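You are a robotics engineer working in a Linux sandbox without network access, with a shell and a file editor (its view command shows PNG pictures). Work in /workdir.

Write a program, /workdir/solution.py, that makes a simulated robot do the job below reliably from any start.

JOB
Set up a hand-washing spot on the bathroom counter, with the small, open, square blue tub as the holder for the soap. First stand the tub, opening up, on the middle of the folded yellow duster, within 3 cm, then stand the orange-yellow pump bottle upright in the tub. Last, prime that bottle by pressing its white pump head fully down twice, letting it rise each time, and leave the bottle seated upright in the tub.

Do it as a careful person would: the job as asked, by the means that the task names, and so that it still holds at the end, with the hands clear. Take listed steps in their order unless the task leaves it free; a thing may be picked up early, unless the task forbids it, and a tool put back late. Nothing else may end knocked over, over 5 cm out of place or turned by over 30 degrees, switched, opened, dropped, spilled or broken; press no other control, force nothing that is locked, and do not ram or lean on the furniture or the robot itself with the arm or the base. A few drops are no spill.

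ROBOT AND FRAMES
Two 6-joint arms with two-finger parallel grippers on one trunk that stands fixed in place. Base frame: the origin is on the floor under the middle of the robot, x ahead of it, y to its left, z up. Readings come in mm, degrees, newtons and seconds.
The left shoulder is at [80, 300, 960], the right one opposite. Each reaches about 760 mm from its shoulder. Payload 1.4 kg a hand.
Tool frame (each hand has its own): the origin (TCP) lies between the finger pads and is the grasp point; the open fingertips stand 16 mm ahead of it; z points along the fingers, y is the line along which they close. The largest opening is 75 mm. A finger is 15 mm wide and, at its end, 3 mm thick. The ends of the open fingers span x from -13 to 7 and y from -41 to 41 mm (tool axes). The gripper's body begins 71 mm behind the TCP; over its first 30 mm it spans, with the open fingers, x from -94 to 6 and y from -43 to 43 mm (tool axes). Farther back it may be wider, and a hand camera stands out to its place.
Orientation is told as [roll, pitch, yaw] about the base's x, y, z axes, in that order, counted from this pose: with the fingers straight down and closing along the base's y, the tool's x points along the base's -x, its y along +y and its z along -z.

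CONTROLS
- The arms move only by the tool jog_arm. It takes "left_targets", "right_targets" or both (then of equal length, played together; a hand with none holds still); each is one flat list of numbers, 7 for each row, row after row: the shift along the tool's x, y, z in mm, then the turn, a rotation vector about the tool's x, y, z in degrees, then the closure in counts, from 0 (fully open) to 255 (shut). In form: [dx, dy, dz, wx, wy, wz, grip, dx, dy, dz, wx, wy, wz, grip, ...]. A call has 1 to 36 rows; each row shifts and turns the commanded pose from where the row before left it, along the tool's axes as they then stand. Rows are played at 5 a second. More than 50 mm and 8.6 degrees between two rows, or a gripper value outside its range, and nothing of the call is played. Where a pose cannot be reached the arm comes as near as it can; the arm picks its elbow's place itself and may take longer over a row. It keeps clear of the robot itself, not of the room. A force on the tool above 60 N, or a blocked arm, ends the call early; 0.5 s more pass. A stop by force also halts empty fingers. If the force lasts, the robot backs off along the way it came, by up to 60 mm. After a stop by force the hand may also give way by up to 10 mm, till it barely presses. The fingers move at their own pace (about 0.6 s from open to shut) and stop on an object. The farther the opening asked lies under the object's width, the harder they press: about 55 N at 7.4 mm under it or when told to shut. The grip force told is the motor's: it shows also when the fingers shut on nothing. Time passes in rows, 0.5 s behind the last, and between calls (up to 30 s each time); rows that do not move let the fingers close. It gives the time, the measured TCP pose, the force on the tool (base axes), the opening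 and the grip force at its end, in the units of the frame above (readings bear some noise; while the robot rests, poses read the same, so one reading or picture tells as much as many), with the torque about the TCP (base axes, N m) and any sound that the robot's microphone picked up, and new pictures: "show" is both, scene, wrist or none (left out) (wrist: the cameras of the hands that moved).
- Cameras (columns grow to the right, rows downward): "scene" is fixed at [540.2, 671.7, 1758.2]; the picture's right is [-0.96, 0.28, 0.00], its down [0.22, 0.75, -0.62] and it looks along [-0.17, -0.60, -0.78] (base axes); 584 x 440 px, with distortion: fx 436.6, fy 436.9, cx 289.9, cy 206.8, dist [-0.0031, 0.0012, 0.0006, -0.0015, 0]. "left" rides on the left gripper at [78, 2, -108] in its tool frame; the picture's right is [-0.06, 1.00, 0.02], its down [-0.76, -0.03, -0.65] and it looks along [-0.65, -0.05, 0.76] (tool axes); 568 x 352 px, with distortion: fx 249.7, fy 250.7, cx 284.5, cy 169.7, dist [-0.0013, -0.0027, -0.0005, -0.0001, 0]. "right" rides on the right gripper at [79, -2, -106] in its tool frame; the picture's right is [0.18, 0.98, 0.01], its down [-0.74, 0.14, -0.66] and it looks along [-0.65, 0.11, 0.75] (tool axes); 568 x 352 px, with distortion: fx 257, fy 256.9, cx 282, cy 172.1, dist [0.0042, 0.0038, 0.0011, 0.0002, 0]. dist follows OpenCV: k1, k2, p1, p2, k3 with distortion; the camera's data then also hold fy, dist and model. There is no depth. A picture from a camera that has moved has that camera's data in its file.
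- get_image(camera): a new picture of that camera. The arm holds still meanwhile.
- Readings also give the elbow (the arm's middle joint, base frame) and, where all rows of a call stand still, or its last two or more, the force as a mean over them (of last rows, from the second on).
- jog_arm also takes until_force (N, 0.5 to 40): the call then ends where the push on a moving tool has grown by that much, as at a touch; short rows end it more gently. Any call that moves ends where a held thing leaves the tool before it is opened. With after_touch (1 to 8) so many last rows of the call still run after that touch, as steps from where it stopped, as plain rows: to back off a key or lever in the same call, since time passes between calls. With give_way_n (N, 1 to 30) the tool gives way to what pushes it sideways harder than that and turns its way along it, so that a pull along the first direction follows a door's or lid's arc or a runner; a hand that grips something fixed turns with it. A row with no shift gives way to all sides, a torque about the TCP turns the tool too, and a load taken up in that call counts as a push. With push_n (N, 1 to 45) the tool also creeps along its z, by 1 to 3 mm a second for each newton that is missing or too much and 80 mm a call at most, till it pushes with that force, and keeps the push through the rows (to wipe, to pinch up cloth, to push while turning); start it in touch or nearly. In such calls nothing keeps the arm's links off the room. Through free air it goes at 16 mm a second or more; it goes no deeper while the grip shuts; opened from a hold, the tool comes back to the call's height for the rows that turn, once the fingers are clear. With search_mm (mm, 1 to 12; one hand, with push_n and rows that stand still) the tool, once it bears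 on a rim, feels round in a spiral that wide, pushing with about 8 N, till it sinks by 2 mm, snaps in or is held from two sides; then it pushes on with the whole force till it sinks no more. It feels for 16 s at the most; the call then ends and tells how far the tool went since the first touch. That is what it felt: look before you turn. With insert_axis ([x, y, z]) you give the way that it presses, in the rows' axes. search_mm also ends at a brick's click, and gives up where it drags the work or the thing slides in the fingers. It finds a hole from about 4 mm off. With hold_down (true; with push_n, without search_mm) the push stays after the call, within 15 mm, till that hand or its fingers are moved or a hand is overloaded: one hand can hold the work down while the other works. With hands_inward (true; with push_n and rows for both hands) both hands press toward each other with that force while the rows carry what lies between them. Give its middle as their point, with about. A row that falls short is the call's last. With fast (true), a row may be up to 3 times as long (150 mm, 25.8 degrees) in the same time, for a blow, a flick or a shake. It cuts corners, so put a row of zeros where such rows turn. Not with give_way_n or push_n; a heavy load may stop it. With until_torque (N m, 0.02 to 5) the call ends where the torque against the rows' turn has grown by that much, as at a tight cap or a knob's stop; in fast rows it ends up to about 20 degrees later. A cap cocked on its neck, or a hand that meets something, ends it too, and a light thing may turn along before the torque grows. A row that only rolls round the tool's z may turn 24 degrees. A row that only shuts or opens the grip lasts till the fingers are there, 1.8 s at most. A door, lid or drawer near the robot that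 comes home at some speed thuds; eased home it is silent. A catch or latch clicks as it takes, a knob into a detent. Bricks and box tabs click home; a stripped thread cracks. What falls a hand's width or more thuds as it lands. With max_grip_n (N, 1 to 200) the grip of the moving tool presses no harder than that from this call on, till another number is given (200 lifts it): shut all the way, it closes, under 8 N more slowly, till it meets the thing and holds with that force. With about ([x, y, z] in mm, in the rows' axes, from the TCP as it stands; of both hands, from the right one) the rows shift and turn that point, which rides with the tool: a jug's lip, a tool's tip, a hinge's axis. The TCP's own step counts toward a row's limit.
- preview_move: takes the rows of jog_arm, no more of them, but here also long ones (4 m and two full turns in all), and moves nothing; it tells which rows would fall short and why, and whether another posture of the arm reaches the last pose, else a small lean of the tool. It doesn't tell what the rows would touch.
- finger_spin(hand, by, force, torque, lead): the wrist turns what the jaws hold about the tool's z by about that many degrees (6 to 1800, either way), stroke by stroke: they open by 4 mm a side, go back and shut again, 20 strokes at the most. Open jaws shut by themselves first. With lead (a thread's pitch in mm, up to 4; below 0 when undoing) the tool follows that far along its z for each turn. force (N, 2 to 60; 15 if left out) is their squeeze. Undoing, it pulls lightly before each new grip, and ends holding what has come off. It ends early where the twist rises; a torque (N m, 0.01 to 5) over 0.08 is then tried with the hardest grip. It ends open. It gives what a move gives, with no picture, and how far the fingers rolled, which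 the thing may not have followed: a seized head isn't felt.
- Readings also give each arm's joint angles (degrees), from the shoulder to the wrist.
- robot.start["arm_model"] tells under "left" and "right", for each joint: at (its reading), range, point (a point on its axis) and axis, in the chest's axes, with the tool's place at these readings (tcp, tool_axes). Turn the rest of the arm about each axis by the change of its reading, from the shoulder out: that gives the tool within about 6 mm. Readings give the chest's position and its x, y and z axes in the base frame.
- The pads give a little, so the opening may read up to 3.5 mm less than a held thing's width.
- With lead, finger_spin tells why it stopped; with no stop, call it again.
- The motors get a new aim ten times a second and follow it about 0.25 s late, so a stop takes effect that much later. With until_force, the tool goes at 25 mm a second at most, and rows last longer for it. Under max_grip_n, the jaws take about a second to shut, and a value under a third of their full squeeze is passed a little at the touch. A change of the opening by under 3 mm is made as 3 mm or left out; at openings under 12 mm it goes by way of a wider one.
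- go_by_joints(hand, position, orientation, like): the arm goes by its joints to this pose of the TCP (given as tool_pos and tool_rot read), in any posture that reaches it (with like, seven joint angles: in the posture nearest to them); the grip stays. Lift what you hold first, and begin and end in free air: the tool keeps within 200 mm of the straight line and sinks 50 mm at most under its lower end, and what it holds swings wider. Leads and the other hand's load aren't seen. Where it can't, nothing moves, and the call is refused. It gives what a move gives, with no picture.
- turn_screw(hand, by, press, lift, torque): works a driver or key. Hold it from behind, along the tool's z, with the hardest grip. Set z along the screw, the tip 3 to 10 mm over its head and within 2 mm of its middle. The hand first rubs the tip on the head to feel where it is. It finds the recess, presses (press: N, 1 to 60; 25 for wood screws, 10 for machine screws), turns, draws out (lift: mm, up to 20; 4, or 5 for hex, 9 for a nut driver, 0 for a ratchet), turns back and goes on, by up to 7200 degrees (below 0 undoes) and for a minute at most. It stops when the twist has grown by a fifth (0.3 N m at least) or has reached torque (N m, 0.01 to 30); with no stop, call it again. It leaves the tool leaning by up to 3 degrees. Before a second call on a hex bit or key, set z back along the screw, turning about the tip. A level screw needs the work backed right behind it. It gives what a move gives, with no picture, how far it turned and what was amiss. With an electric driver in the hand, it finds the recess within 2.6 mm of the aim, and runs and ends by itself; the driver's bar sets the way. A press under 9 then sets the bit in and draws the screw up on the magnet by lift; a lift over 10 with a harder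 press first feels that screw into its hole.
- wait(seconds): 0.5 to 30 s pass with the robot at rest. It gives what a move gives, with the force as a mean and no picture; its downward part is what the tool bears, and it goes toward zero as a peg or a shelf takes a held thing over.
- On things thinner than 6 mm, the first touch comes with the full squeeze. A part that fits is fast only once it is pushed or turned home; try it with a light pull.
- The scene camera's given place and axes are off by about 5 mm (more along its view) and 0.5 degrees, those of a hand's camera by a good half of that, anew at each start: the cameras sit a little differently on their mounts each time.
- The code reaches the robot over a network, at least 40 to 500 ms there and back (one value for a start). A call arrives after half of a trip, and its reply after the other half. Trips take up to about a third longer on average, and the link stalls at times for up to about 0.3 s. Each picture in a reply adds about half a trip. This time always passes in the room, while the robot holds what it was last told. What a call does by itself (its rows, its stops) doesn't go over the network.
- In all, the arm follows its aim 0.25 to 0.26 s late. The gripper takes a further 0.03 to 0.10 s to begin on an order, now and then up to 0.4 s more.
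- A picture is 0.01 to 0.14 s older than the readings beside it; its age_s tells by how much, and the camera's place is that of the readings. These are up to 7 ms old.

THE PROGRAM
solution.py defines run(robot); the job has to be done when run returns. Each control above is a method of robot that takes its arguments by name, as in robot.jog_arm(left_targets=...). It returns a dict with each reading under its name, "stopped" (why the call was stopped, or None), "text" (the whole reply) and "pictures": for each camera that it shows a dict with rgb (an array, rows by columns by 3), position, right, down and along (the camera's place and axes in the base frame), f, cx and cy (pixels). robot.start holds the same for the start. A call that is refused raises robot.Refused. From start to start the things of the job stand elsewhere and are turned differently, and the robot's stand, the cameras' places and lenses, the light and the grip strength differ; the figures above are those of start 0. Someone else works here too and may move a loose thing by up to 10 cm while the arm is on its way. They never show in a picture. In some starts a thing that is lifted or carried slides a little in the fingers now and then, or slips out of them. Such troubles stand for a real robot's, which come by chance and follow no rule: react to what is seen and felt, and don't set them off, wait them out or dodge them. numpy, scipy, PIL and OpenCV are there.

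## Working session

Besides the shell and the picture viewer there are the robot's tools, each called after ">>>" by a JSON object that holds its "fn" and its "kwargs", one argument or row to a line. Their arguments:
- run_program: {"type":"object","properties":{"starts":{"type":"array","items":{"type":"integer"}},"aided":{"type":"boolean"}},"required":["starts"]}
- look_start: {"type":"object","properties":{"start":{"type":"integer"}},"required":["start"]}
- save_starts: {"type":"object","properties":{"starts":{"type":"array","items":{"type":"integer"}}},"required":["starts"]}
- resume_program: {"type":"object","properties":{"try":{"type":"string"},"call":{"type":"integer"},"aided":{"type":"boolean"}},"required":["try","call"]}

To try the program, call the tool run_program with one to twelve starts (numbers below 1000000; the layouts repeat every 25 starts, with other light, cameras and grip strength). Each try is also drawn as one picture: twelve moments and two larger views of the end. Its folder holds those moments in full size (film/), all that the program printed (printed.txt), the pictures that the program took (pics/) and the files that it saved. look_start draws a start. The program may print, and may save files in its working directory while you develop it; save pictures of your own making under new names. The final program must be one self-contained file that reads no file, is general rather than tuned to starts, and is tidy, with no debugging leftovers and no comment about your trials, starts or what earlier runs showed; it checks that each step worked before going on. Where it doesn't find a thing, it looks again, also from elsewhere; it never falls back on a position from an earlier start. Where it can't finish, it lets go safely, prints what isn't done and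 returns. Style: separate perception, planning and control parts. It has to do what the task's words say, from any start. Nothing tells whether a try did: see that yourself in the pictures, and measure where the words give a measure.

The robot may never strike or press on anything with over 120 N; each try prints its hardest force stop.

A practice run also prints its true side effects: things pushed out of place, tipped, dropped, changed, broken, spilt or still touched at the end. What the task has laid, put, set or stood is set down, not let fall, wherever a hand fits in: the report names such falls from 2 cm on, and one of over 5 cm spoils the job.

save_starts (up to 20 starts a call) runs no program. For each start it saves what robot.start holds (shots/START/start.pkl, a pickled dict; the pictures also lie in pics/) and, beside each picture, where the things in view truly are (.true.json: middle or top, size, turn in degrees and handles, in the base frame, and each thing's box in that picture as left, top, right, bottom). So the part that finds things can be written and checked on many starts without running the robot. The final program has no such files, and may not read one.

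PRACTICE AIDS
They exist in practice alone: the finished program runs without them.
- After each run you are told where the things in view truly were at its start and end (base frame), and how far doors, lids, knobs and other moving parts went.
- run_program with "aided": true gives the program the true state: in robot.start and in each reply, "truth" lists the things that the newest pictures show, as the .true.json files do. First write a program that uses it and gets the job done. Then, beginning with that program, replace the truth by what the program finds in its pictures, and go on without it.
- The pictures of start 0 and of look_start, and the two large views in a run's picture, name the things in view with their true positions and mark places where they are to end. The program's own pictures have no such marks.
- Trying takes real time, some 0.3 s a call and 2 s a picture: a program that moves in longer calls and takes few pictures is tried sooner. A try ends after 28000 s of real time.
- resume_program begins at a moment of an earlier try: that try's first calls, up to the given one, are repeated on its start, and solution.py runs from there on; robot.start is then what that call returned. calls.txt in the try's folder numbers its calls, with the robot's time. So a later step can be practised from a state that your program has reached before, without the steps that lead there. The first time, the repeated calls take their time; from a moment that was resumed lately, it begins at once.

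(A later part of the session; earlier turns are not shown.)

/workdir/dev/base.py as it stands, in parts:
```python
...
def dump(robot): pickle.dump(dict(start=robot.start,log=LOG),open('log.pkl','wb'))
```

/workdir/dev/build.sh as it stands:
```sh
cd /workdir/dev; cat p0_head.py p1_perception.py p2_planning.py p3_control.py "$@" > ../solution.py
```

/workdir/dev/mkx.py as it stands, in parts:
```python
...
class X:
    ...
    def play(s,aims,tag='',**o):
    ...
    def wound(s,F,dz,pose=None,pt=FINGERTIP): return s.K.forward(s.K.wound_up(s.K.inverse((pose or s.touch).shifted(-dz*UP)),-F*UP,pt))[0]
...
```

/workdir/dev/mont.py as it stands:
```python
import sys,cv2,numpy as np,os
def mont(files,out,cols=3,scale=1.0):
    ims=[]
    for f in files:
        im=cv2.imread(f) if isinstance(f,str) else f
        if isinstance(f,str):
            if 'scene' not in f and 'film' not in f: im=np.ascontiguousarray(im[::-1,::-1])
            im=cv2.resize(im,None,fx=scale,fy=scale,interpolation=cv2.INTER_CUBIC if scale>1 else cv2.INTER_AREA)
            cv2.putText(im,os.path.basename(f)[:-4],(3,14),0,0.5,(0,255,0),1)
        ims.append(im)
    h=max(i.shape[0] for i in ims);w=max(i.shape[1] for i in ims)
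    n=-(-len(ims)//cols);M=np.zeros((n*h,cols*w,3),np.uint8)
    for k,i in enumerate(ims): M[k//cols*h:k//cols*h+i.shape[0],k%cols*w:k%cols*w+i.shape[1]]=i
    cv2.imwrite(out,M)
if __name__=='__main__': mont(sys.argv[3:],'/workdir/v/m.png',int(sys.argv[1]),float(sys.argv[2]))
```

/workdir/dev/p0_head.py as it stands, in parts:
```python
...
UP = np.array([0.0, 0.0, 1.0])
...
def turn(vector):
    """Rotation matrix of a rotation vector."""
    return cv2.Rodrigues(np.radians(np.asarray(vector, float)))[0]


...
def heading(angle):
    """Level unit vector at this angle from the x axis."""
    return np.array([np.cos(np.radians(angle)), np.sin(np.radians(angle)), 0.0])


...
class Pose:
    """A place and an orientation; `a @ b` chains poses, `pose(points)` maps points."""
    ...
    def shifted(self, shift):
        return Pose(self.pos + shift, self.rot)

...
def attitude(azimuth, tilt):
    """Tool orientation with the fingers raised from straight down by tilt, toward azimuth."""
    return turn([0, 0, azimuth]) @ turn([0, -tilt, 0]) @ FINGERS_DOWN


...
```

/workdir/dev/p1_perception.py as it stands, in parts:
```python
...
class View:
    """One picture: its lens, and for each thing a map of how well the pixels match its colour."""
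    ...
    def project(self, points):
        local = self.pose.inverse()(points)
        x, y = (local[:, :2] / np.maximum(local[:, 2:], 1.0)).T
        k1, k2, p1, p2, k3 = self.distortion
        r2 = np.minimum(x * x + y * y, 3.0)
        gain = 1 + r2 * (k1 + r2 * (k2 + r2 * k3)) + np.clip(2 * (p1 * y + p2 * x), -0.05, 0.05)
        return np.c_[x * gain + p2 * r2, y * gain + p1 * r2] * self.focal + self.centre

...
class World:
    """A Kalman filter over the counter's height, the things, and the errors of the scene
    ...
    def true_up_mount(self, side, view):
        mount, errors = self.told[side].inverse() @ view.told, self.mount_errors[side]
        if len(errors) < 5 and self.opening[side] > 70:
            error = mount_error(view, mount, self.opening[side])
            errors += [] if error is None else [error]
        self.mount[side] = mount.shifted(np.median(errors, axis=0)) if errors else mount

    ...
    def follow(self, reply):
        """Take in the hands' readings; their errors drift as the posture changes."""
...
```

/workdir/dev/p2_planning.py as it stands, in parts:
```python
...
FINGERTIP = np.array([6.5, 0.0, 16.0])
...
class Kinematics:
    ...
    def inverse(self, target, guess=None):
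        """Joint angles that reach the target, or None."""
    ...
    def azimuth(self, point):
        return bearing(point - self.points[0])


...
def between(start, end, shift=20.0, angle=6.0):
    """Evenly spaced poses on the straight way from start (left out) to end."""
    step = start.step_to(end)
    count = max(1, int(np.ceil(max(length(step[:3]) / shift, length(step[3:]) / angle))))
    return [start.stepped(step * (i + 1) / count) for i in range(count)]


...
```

View /workdir/runs/006_start4/film.png

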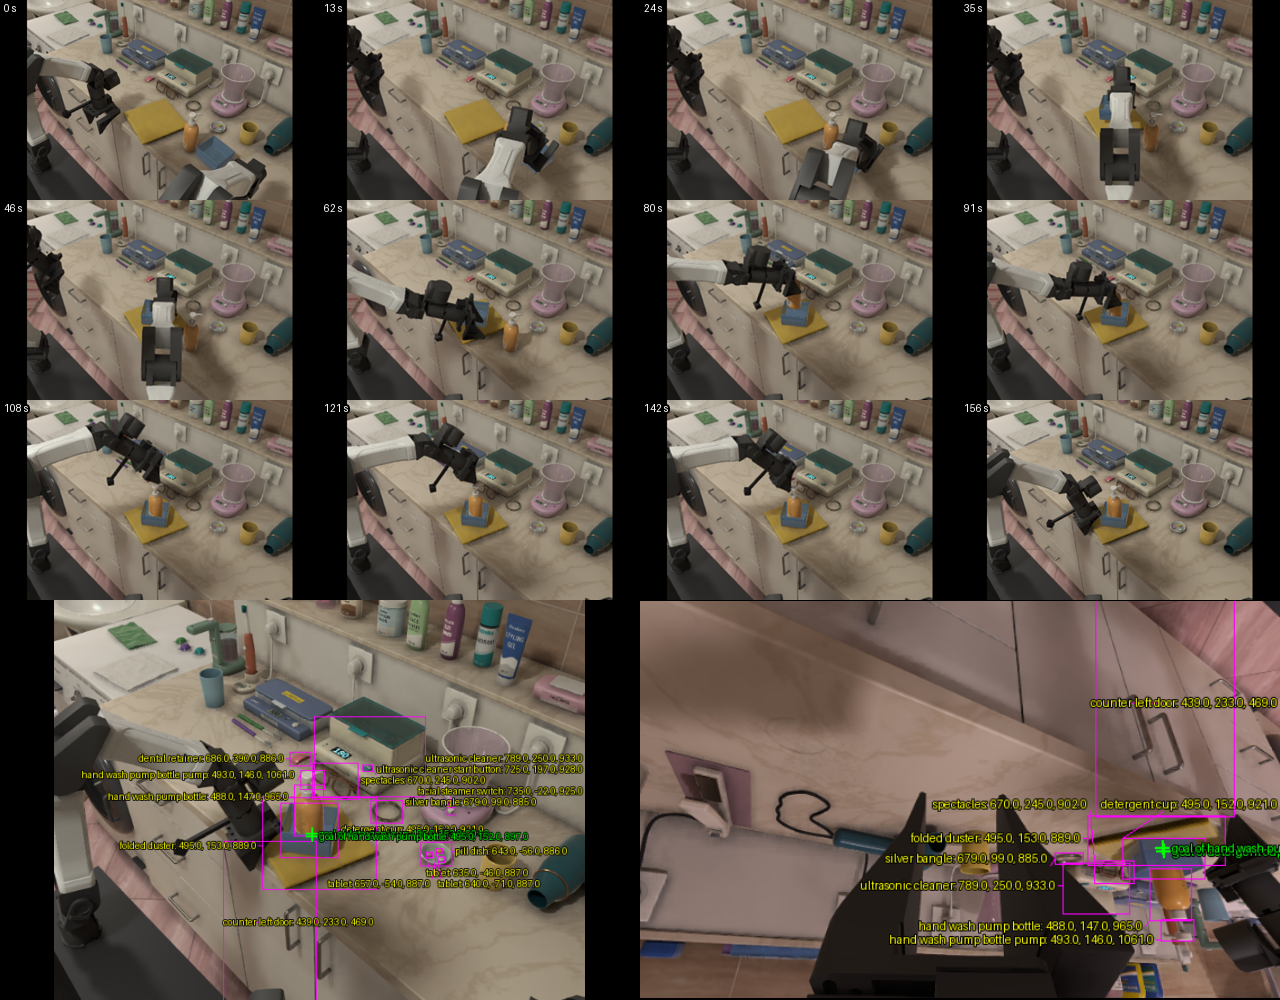

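```bash
cd /workdir/dev; ls ../runs/006_start4/pics | grep png | tail -12 | tr '\n' ' '; ls ../runs/006_start4/film; tail -12 ../runs/006_start4/calls.txt
```

```text
145_left.png 147_left.png 148_left.png 149_left.png 151_left.png 152_left.png 153_left.png 155_left.png 00_0s.png
01_13s.png
02_24s.png
03_35s.png
04_46s.png
05_62s.png
06_80s.png
07_91s.png
08_108s.png
09_121s.png
10_142s.png
11_156s.png
121 120.8 s get_image
122 121.1 s get_image
123 121.3 s get_image
124 122.7 s jog_arm
125 130.2 s jog_arm
126 132.2 s jog_arm
127 134.6 s jog_arm
128 141.8 s jog_arm
129 144.6 s jog_arm
130 148.3 s jog_arm
131 152.1 s jog_arm
132 155.9 s jog_arm
```

```bash
cd /workdir/dev; cat > x1.py <<'E'
def run(robot):
    x=X(robot)
    W=lambda Fs:[x.wound(F,min(1.25*F,17+0.55*F)) for F in Fs]
    if x.play(W(list(range(3,40,3))+[39]*6+list(range(36,17,-3))),'updown')['stopped']: return
    if x.play(W([20,22,24,26,28,30]),'giveway',give_way_n=30)['stopped']: return
    if x.play(W([28,26,24,22,20,18]),'down')['stopped']: return
    if x.play(W([20,22,24,26,28,30]),'until',until_force=40)['stopped']: return
    if x.play(W([28,26,24,22,20,18]),'down')['stopped']: return
    for F in range(19,36):
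        if x.play(W([F]),F)['stopped']: return
E
python mkx.py x1.py; sh build.sh x_tail.py
```

```text
(no output)
```

>>> {"fn": "resume_program", "kwargs": {
  "try": "005_start4",
  "call": 124,
  "aided": true
}}

```text
start 4: the program ran to its end; ended at 126 s after 1 calls; force stops 0; side effects: hand wash pump bottle pump is still touched; picture: runs/007_start4/film.png
truly, at the start (base frame, mm): detergent cup middle [506.0, -136.0, 908.0], turned -7.0 degrees; folded duster middle [495.0, 153.0, 891.0]; hand wash pump bottle middle [490.0, -37.0, 949.0], turned 57.0 degrees; washer cup top [506.0, -136.0, 885.0], turned -7.0 degrees; hand wash pump bottle pump middle [494.0, -40.0, 1045.0], slid to -0.0 (shut 0.0, open 12.0); spectacles middle [670.0, 245.0, 902.0], turned -92.0 degrees; rinsing cup middle [664.0, -173.0, 919.0], turned -2.0 degrees; dental retainer middle [686.0, 390.0, 886.0], turned -2.0 degrees; tablet middle [640.0, -71.0, 887.0], turned -69.0 degrees; tablet middle [635.0, -46.0, 887.0], turned 39.0 degrees; pill dish middle [643.0, -56.0, 886.0], turned 39.0 degrees; counter top right drawer middle [592.0, -553.0, 712.0], slid to 0.0 (shut 0.0, open 391.0); silver bangle middle [679.0, 99.0, 885.0], turned -2.0 degrees; tablet middle [657.0, -54.0, 887.0], turned 147.0 degrees; ultrasonic cleaner start button middle [725.0, 197.0, 928.0], slid to -0.0 (shut 0.0, open 3.0); counter left door middle [439.0, 233.0, 469.0], turned to 0.0 degrees (shut 0.0, open 105.0)
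truly, at the end (base frame, mm): detergent cup middle [496.0, 153.0, 920.0], turned 35.0 degrees; folded duster middle [495.0, 153.0, 889.0]; hand wash pump bottle middle [492.0, 150.0, 964.0], turned 77.0 degrees; washer cup top [497.0, 153.0, 896.0], turned 35.0 degrees; hand wash pump bottle pump middle [496.0, 149.0, 1059.0], slid to 1.3 (shut 0.0, open 12.0); spectacles middle [670.0, 245.0, 902.0], turned -92.0 degrees; silver bangle middle [679.0, 99.0, 885.0], turned -2.0 degrees; ultrasonic cleaner start button middle [725.0, 197.0, 928.0], slid to -0.0 (shut 0.0, open 3.0); tablet middle [635.0, -46.0, 887.0], turned 39.0 degrees; pill dish middle [643.0, -56.0, 886.0], turned 39.0 degrees; tablet middle [657.0, -54.0, 887.0], turned 147.0 degrees; tablet middle [640.0, -71.0, 887.0], turned -69.0 degrees; facial steamer switch middle [735.0, -22.0, 925.0], slid to 0.0 (shut 0.0, open 12.0); ultrasonic cleaner lid middle [814.0, 249.0, 990.0], turned to -0.0 degrees (shut 0.0, open 98.0); ultrasonic cleaner middle [789.0, 250.0, 933.0], turned -92.0 degrees; facial steamer middle [789.0, -10.0, 966.0], turned -92.0 degrees
truly, parts that move: hand wash pump bottle pump slides from 0 (shut) to 12 (open) mm: -0 at the start, -0 to 1.3 on the way, 1.3 at the end; counter top right drawer slides from 0 (shut) to 391 (open) mm: 0 at the start, 0 to 0 on the way, 0 at the end; ultrasonic cleaner start button slides from 0 (shut) to 3 (open) mm: -0 at the start, -0 to -0 on the way, -0 at the end; counter left door turns from 0 (shut) to 105 (open) degrees: 0 at the start, 0 to 0 on the way, 0 at the end; facial steamer switch slides from 0 (shut) to 12 (open) mm: 0 at the start, 0 to 0 on the way, 0 at the end; ultrasonic cleaner lid turns from 0 (shut) to 98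 (open) degrees: -0 at the start, -0 to -0 on the way, -0 at the end
updown 126.0 tip [27.4 -4.4 -4.8] rot [-2.2 -8.4  0.7] f [-0.2, -0.3, 4.1] now -0.0 [493.0, 150.0, 965.0] 0 dq [ 0.3  6.4  2.6 26.7  1.1 -0.6] stopped in row 14 (left hand): the arm was blocked (hand on something
```

```bash
cd /workdir/dev; cat > x1.py <<'E'
def run(robot):
    x=X(robot);K=x.K
    head=x.touch(FINGERTIP)+[0,-4,0];az=K.azimuth(head)
    BAR=np.array([-5,0,-81.]);R=attitude(az,36);R=turn(np.cross(UP,heading(az))*12)@x.touch.rot
    pt=BAR+R.T@(-10*UP);print(pt)
    P=Pose(head-R@pt,R)
    x.play(between(x.aim,x.aim.shifted(25*UP),8),'up');x.g=0
    x.play([x.aim]*3+between(x.aim,P.shifted(40*UP-35*heading(az)),10,3),'open')
    x.play(between(x.aim,P.shifted(20*UP),8,3),'over')
    x.touch=P;FINGERTIP[:]=pt
    for z in (12,6,0,-6): x.play([P.shifted(z*UP)],z)
    print(K.inverse(P))
    for F in list(range(4,45,4))+[30,20,10,0]:
        a=x.wound(F,(P(pt)-x.told(pt))[2])
        if x.play(between(x.aim,a,8,3),F)['stopped']: return
E
python mkx.py x1.py; sh build.sh x_tail.py
```

```text
(no output)
```

>>> {"fn": "resume_program", "kwargs": {
  "try": "005_start4",
  "call": 124,
  "aided": true
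}}

```text
start 4: the program ran to its end; ended at 147 s after 17 calls; force stops 0; side effects: hand wash pump bottle pump is still touched; picture: runs/008_start4/film.png
truly, at the start (base frame, mm): detergent cup middle [506.0, -136.0, 908.0], turned -7.0 degrees; folded duster middle [495.0, 153.0, 891.0]; hand wash pump bottle middle [490.0, -37.0, 949.0], turned 57.0 degrees; washer cup top [506.0, -136.0, 885.0], turned -7.0 degrees; hand wash pump bottle pump middle [494.0, -40.0, 1045.0], slid to -0.0 (shut 0.0, open 12.0); spectacles middle [670.0, 245.0, 902.0], turned -92.0 degrees; rinsing cup middle [664.0, -173.0, 919.0], turned -2.0 degrees; dental retainer middle [686.0, 390.0, 886.0], turned -2.0 degrees; tablet middle [640.0, -71.0, 887.0], turned -69.0 degrees; tablet middle [635.0, -46.0, 887.0], turned 39.0 degrees; pill dish middle [643.0, -56.0, 886.0], turned 39.0 degrees; counter top right drawer middle [592.0, -553.0, 712.0], slid to 0.0 (shut 0.0, open 391.0); silver bangle middle [679.0, 99.0, 885.0], turned -2.0 degrees; tablet middle [657.0, -54.0, 887.0], turned 147.0 degrees; ultrasonic cleaner start button middle [725.0, 197.0, 928.0], slid to -0.0 (shut 0.0, open 3.0); counter left door middle [439.0, 233.0, 469.0], turned to 0.0 degrees (shut 0.0, open 105.0)
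truly, at the end (base frame, mm): detergent cup middle [497.0, 152.0, 920.0], turned 34.0 degrees; folded duster middle [495.0, 153.0, 889.0]; hand wash pump bottle middle [498.0, 150.0, 964.0], turned 76.0 degrees; washer cup top [497.0, 152.0, 896.0], turned 34.0 degrees; hand wash pump bottle pump middle [504.0, 149.0, 1058.0], slid to 1.5 (shut 0.0, open 12.0); silver bangle middle [679.0, 99.0, 885.0], turned -2.0 degrees; spectacles middle [670.0, 245.0, 902.0], turned -92.0 degrees; ultrasonic cleaner start button middle [725.0, 197.0, 928.0], slid to -0.0 (shut 0.0, open 3.0); tablet middle [635.0, -46.0, 887.0], turned 39.0 degrees; pill dish middle [643.0, -56.0, 886.0], turned 39.0 degrees; tablet middle [657.0, -54.0, 887.0], turned 147.0 degrees; facial steamer switch middle [735.0, -22.0, 925.0], slid to 0.0 (shut 0.0, open 12.0); tablet middle [640.0, -71.0, 887.0], turned -69.0 degrees; ultrasonic cleaner lid middle [814.0, 249.0, 990.0], turned to -0.0 degrees (shut 0.0, open 98.0); ultrasonic cleaner middle [789.0, 250.0, 933.0], turned -92.0 degrees; facial steamer middle [789.0, -10.0, 966.0], turned -92.0 degrees
truly, parts that move: hand wash pump bottle pump slides from 0 (shut) to 12 (open) mm: -0 at the start, -0 to 12 on the way, 1.5 at the end; counter top right drawer slides from 0 (shut) to 391 (open) mm: 0 at the start, 0 to 0 on the way, 0 at the end; ultrasonic cleaner start button slides from 0 (shut) to 3 (open) mm: -0 at the start, -0 to -0 on the way, -0 at the end; counter left door turns from 0 (shut) to 105 (open) degrees: 0 at the start, 0 to 0 on the way, 0 at the end; facial steamer switch slides from 0 (shut) to 12 (open) mm: 0 at the start, 0 to 0 on the way, 0 at the end; ultrasonic cleaner lid turns from 0 (shut) to 98 (open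) degrees: -0 at the start, -0 to -0 on the way, -0 at the end
[  0.9   0.9 -72.9]
up 124.1 tip [-0.7  1.1 24.4] rot [-0.1 -0.2 -0. ] f [-8.5, 1.1, -6.6] now -0.0 [497.0, 149.0, 968.0] 1 dq [ 0.1  0.5 -0.9  0.5  0.   0.1] 
open 127.3 tip [  8.5 -12.5 -33.2] rot [ 4.  11.1 -0.1] f [-3.7, 0.7, -3.2] now -0.0 [497.0, 149.0, 968.0] 1 dq [ 0.4  0.5 -0.4  0.   0.1  0.5] 
over 129.3 tip [ 38.2 -24.  -55.2] rot [ 4.2 12.  -0.2] f [-12.3, 3.3, -5.8] now -0.0 [497.0, 149.0, 968.0] 1 dq [ 0.2  0.4 -0.4 -0.8  0.1  0.3] 
12 130.3 tip [ 1.1  1.  16.1] rot [ 0.  -0.5 -0.1] f [0.1, 0.8, 1.7] now -0.0 [498.0, 149.0, 967.0] 1 dq [ 0.2 -0.1  0.8 -0.3  0.1  0.3] 
6 131.2 tip [ 3.1  0.7 14.6] rot [-0.4 -1.7 -0.1] f [5.1, -1.3, 3.8] now -0.0 [499.0, 149.0, 966.0] 2 dq [0.2 0.3 1.1 0.4 0.1 0.3] 
0 132.2 tip [ 3.8  0.7 13.2] rot [-0.7 -2.6 -0. ] f [5.2, -1.4, 6.8] now 0.5 [500.0, 148.0, 965.0] 2 dq [0.3 0.6 1.4 0.8 0.1 0.3] 
-6 133.2 tip [ 5.1  0.2 11.4] rot [-0.9 -3.5 -0. ] f [6.1, -1.3, 8.6] now 1.4 [500.0, 148.0, 965.0] 3 dq [0.3 0.8 1.8 1.  0.1 0.3] 
[17.4 31.4 64.4 48.2 84.8  1.6]
4 134.4 tip [-0.3  2.3 12.4] rot [ 0.  -0.9 -0.1] f [-3.4, 0.6, 1.8] now 0.8 [498.0, 149.0, 965.0] 1 dq [ 0.2  2.2 -0.5  2.7  0.   0.3] 
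8 135.8 tip [0.1 2.2 9.5] rot [0.7 0.4 0.1] f [2.5, 0.3, 8.6] now 2.7 [498.0, 149.0, 964.0] 1 dq [ 0.2  2.4  1.5  2.7 -0.1  0.2] 
12 137.1 tip [-0.5  2.2  6. ] rot [1.  0.5 0.1] f [1.8, 0.7, 11.4] now 5.0 [498.0, 149.0, 964.0] 1 dq [ 0.1  3.6  2.4  3.8 -0.2  0.1] 
16 138.5 tip [0.6 3.7 1.7] rot [1.4 0.2 0.3] f [2.9, -1.2, 16.0] now 8.0 [498.0, 150.0, 963.0] 1 dq [ 0.2  4.8  3.2  5.6 -0.5  0.2] 
20 139.9 tip [ 0.9  3.5 -2.1] rot [1.7 0.3 0.4] f [1.9, -0.2, 19.6] now 10.7 [499.0, 150.0, 963.0] 1 dq [ 0.   5.8  4.9  6.4 -0.6  0.3] 
24 141.3 tip [ 0.9  5.8 -6.4] rot [2.  0.3 0.5] f [0.7, -0.4, 22.7] now 12.0 [499.0, 150.0, 963.0] 1 dq [ 0.3  7.2  5.5  7.9 -0.7  0.4] 
28 142.6 tip [  1.2   5.  -11.6] rot [2.1 0.1 0.3] f [1.0, -0.4, 26.7] now 12.0 [500.0, 150.0, 962.0] 2 dq [ 0.1  8.6  6.   9.7 -0.6  0.5] 
32 144.0 tip [  2.8   4.2 -13. ] rot [ 2.1 -1.   0.4] f [1.7, 0.5, 31.9] now 12.0 [501.0, 150.0, 962.0] 2 dq [ 0.2 10.1  7.2 11.8 -0.7  0.5] 
36 145.4 tip [  3.9   4.4 -13.8] rot [ 2.4 -1.3  0.3] f [1.7, 0.1, 35.0] now 12.0 [502.0, 150.0, 962.0] 3 dq [ 0.1 11.3  8.4 13.1 -0.8  0.6] 
40 147.2 tip [15.1  3.   4.4] rot [ 0.7 -7.7  0.6] f [-1.8, 1.3, 2.5] now -0.0 [499.0, 150.0, 965.0] 0 dq [ 0.3 14.   9.5 19.5 -0.9  0.9] stopped in row 3 (left hand): the arm was blocked (hand on something o
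```

```bash
cd /workdir/dev; P=../runs/008_start4/pics; python - <<'E'
import cv2,glob
from mont import mont
fs=sorted(glob.glob('../runs/008_start4/pics/*left.png'))[-17:]
im=cv2.imread(sorted(glob.glob('../runs/008_start4/film/*'))[-1]);print(im.shape)
c=cv2.resize(im[120:238,180:369],None,fx=3,fy=3,interpolation=cv2.INTER_CUBIC)
g=lambda f:(255*(cv2.imread(f)[::-1,::-1]/255)**0.6).astype('uint8')
mont([g(fs[1]),g(fs[2]),g(fs[3]),g(fs[7]),g(fs[15]),(255*(c/255)**0.6).astype('uint8')],'/workdir/v/m.png',3)
E
```

```text
(400, 640, 3)
```

View /workdir/v/m.png

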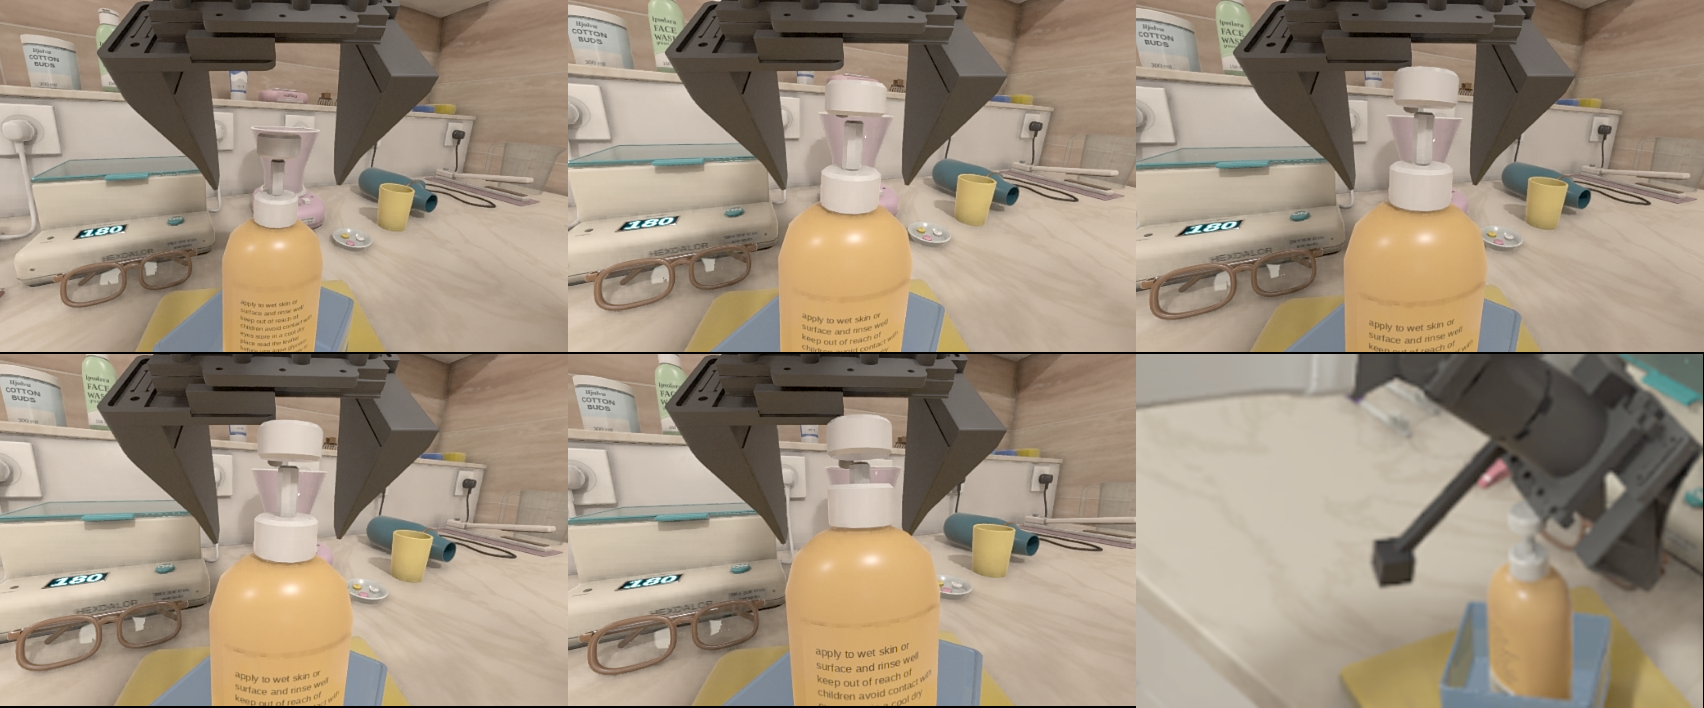

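```bash
cd /workdir/dev; cat > x1.py <<'E'
import pickle
def run(robot):
    x=X(robot);K=x.K;out=[]
    import builtins;pr=builtins.print;globals()['print']=lambda *a:0
    head=x.touch(FINGERTIP)+[0,-4,0];az=K.azimuth(head);h=heading(az)
    R=turn(np.cross(UP,h)*12)@x.touch.rot
    pt=np.array([6,0,-71.])
    P=Pose(head-R@pt,R)
    x.play(between(x.aim,x.aim.shifted(25*UP),8),'up');x.g=0
    x.play([x.aim]*3+between(x.aim,P.shifted(40*UP-35*h),10,3),'open')
    for d in range(-30,36,5):
        x.play(between(x.aim,x.aim.shifted(25*UP),10,3)+between(x.aim.shifted(25*UP),P.shifted(28*UP+d*h),8,3))
        for n in range(25):
            z=x.told(pt)[2]-P(pt)[2]
            a=x.wound(3,0,P.shifted(d*h+(z-2)*UP),pt);r=x.play(between(x.aim,a,8,3))
            if z-(x.told(pt)[2]-P(pt)[2])<0.7: break
        T={t['name']:t for t in r['truth']};p=T['hand wash pump bottle pump']
        rel=x.told(pt)-p['handles'][0]
        pr(d,n,'along %.1f up %.1f'%(rel@h,rel[2]),p['now'],T['hand wash pump bottle']['tilt']);out.append(r)
    pickle.dump(out,open('probe.pkl','wb'))
E
python mkx.py x1.py; sh build.sh x_tail.py
```

```text
(no output)
```

>>> {"fn": "resume_program", "kwargs": {
  "try": "005_start4",
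  "call": 124,
  "aided": true
}}

```text
start 4: the program crashed; ended at 234 s after 84 calls; force stops 0; side effects: none; picture: runs/009_start4/film.png
truly, at the start (base frame, mm): detergent cup middle [506.0, -136.0, 908.0], turned -7.0 degrees; folded duster middle [495.0, 153.0, 891.0]; hand wash pump bottle middle [490.0, -37.0, 949.0], turned 57.0 degrees; washer cup top [506.0, -136.0, 885.0], turned -7.0 degrees; hand wash pump bottle pump middle [494.0, -40.0, 1045.0], slid to -0.0 (shut 0.0, open 12.0); spectacles middle [670.0, 245.0, 902.0], turned -92.0 degrees; rinsing cup middle [664.0, -173.0, 919.0], turned -2.0 degrees; dental retainer middle [686.0, 390.0, 886.0], turned -2.0 degrees; tablet middle [640.0, -71.0, 887.0], turned -69.0 degrees; tablet middle [635.0, -46.0, 887.0], turned 39.0 degrees; pill dish middle [643.0, -56.0, 886.0], turned 39.0 degrees; counter top right drawer middle [592.0, -553.0, 712.0], slid to 0.0 (shut 0.0, open 391.0); silver bangle middle [679.0, 99.0, 885.0], turned -2.0 degrees; tablet middle [657.0, -54.0, 887.0], turned 147.0 degrees; ultrasonic cleaner start button middle [725.0, 197.0, 928.0], slid to -0.0 (shut 0.0, open 3.0); counter left door middle [439.0, 233.0, 469.0], turned to 0.0 degrees (shut 0.0, open 105.0)
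truly, at the end (base frame, mm): detergent cup middle [498.0, 154.0, 921.0], turned 35.0 degrees; folded duster middle [495.0, 153.0, 889.0]; hand wash pump bottle middle [500.0, 148.0, 965.0], turned 74.0 degrees; washer cup top [498.0, 154.0, 897.0], turned 35.0 degrees; hand wash pump bottle pump middle [505.0, 146.0, 1061.0], slid to -0.0 (shut 0.0, open 12.0); silver bangle middle [679.0, 99.0, 885.0], turned -2.0 degrees; ultrasonic cleaner start button middle [725.0, 197.0, 928.0], slid to -0.0 (shut 0.0, open 3.0); spectacles middle [670.0, 245.0, 902.0], turned -92.0 degrees; tablet middle [635.0, -46.0, 887.0], turned 39.0 degrees; facial steamer switch middle [735.0, -22.0, 925.0], slid to 0.0 (shut 0.0, open 12.0); pill dish middle [643.0, -56.0, 886.0], turned 39.0 degrees; tablet middle [657.0, -54.0, 887.0], turned 147.0 degrees; tablet middle [640.0, -71.0, 887.0], turned -69.0 degrees; ultrasonic cleaner lid middle [814.0, 249.0, 990.0], turned to -0.0 degrees (shut 0.0, open 98.0); facial steamer middle [789.0, -10.0, 966.0], turned -92.0 degrees; ultrasonic cleaner middle [789.0, 250.0, 933.0], turned -92.0 degrees
truly, parts that move: hand wash pump bottle pump slides from 0 (shut) to 12 (open) mm: -0 at the start, -0 to 1.4 on the way, -0 at the end; counter top right drawer slides from 0 (shut) to 391 (open) mm: 0 at the start, 0 to 0 on the way, 0 at the end; ultrasonic cleaner start button slides from 0 (shut) to 3 (open) mm: -0 at the start, -0 to -0 on the way, -0 at the end; counter left door turns from 0 (shut) to 105 (open) degrees: 0 at the start, 0 to 0 on the way, 0 at the end; facial steamer switch slides from 0 (shut) to 12 (open) mm: 0 at the start, 0 to 0 on the way, 0 at the end; ultrasonic cleaner lid turns from 0 (shut) to 98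 (open) degrees: -0 at the start, -0 to -0 on the way, -0 at the end
-30 6 along -28.0 up -29.1 1.4 4
-25 5 along -27.1 up -28.1 0.7 4
-20 7 along -27.5 up -27.8 0.8 6
-15 4 along -17.6 up -13.4 1.0 3
-10 4 along -11.5 up -8.9 0.9 3
-5 6 along -4.4 up -9.0 1.0 2
0 4 along -1.1 up 0.0 1.2 2
5 3 along 4.3 up 0.3 1.1 2
10 4 along 11.7 up -9.6 1.0 2
15 5 along 17.8 up -9.6 1.3 2
20 4 along 24.1 up -12.5 0.5 1
25 5 along 31.9 up -12.7 1.2 1
Traceback (most recent call last):
  File "solution.py", line 1171, in run
    a=x.wound(3,0,P.shifted(d*h+(z-2)*UP),pt);r=x.play(between(x.aim,a,8,3))
  File "solution.py", line 1156, in wound
    def wound(s,F,dz,pose=None,pt=FINGERTIP): return s.K.forward(s.K.wound_up(s.K.inverse((pose or s.touch).shifted(-dz*UP)),-F*UP,pt))[0]
                                                                 ~~~~~~~~~~~~^^^^^^^^^^^^^^^^^^^^^^^^^^^^^^^^^^^^^^^^^^^^^^^^^^^^^^^^^
  File "solution.py", line 664, in wound_up
    tool, jacobian = self.forward(joints)
                     ~~~~~~~~~~~~^^^^^^^^
  File "solution.py", line 641, in forward
    for point, axis, angle in zip(self.points, self.axes, joints - self.home):
                                                          ~~~~~~~^~~~~~~~~~~
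TypeError: unsupported operand type(s) for -: 'NoneType' and 'float'
```

```bash
cd /workdir/dev; python - <<'E'
import cv2,glob,json,numpy as np
from mont import mont
fs=sorted(glob.glob('../runs/009_start4/pics/*left.png'))[-84:]
k=1;ims=[]
for d,n in zip(range(-30,30,5),[6,5,7,4,4,6,4,3,4,5,4,5]):
    k+=n+2
    im=np.ascontiguousarray((255*(cv2.imread(fs[k])[::-1,::-1]/255)**0.6).astype('uint8')[:260,150:420]);cv2.putText(im,str(d),(3,250),0,0.7,(0,0,255),2);ims.append(im)
    j=json.load(open(fs[k][:-3]+'json'));print(d,j['position'],j['along'])
mont(ims,'/workdir/v/m.png',6)
E
```

```text
-30 [399.4, 196.0, 1020.3] [0.8684, -0.408, -0.2818]
-25 [402.4, 195.6, 1022.7] [0.8672, -0.4069, -0.2872]
-20 [407.7, 194.0, 1023.0] [0.8675, -0.406, -0.2874]
-15 [411.0, 193.2, 1036.6] [0.8671, -0.4055, -0.2893]
-10 [415.9, 191.9, 1041.1] [0.8655, -0.4065, -0.2925]
-5 [421.6, 190.0, 1041.0] [0.8678, -0.4056, -0.2869]
0 [425.8, 188.4, 1050.2] [0.8657, -0.4062, -0.2923]
5 [430.4, 187.9, 1050.1] [0.8668, -0.4052, -0.2905]
10 [435.8, 185.4, 1040.4] [0.8668, -0.4066, -0.2887]
15 [442.6, 184.2, 1039.1] [0.8674, -0.407, -0.2864]
20 [447.0, 181.9, 1037.7] [0.8656, -0.4089, -0.2891]
25 [453.6, 180.5, 1034.9] [0.8685, -0.4114, -0.2765]
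```

View /workdir/v/m.png

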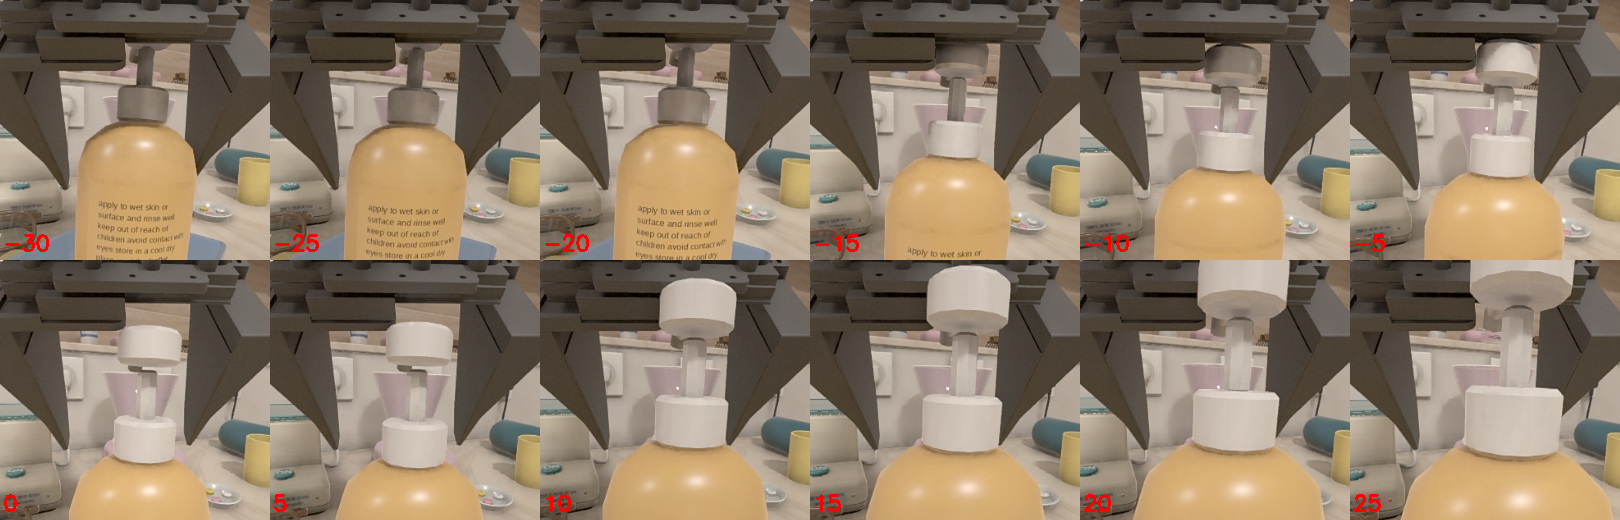

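```bash
cd /workdir/dev; cat > g1.py <<'E'
import pickle,sys
exec(open('p0_head.py').read()+open('p1_perception.py').read())
from mont import mont
ims=[]
for run,side,ws in(('005_start4','left',(75,0)),('005_start4','right',(75,34))):
  s,L=pickle.load(open(f'../runs/{run}/log.pkl','rb'));w=World(s);got={};cur=75
  for n,k,r in L:
    if n=='jog_arm': w.follow(r)
    elif side in r['pictures']:
        v=View(r['pictures'][side]);w.true_up_mount(side,v)
        for x in ws:
            if abs(w.opening[side]-x)<1.5 and (x not in got or x==75 and len(got)==1): got[x]=(v,w.opening[side])
  for x in ws:
    v,op=got[x];v.pose=w.mount[side];Z=3
    im=cv2.resize((255*(v.rgb[...,::-1]/255)**0.5).astype('uint8'),None,fx=Z,fy=Z,interpolation=cv2.INTER_CUBIC)
    X,Zz,y0,y1=map(float,sys.argv[1:5])
    for p in v.project(np.array([[X,op/2+y0,Zz],[X,op/2+y1,Zz],[6.5,op/2,16],[6.5,-op/2,16]])): cv2.circle(im,tuple(np.int32(p*Z+1)),3,(0,0,255),-1)
    ims.append(np.ascontiguousarray(im[::-1,::-1][:220*Z,130*Z:430*Z]))
mont(ims,'/workdir/v/m.png',2)
E
python g1.py 2 -63 -33 -4
```

```text
(no output)
```

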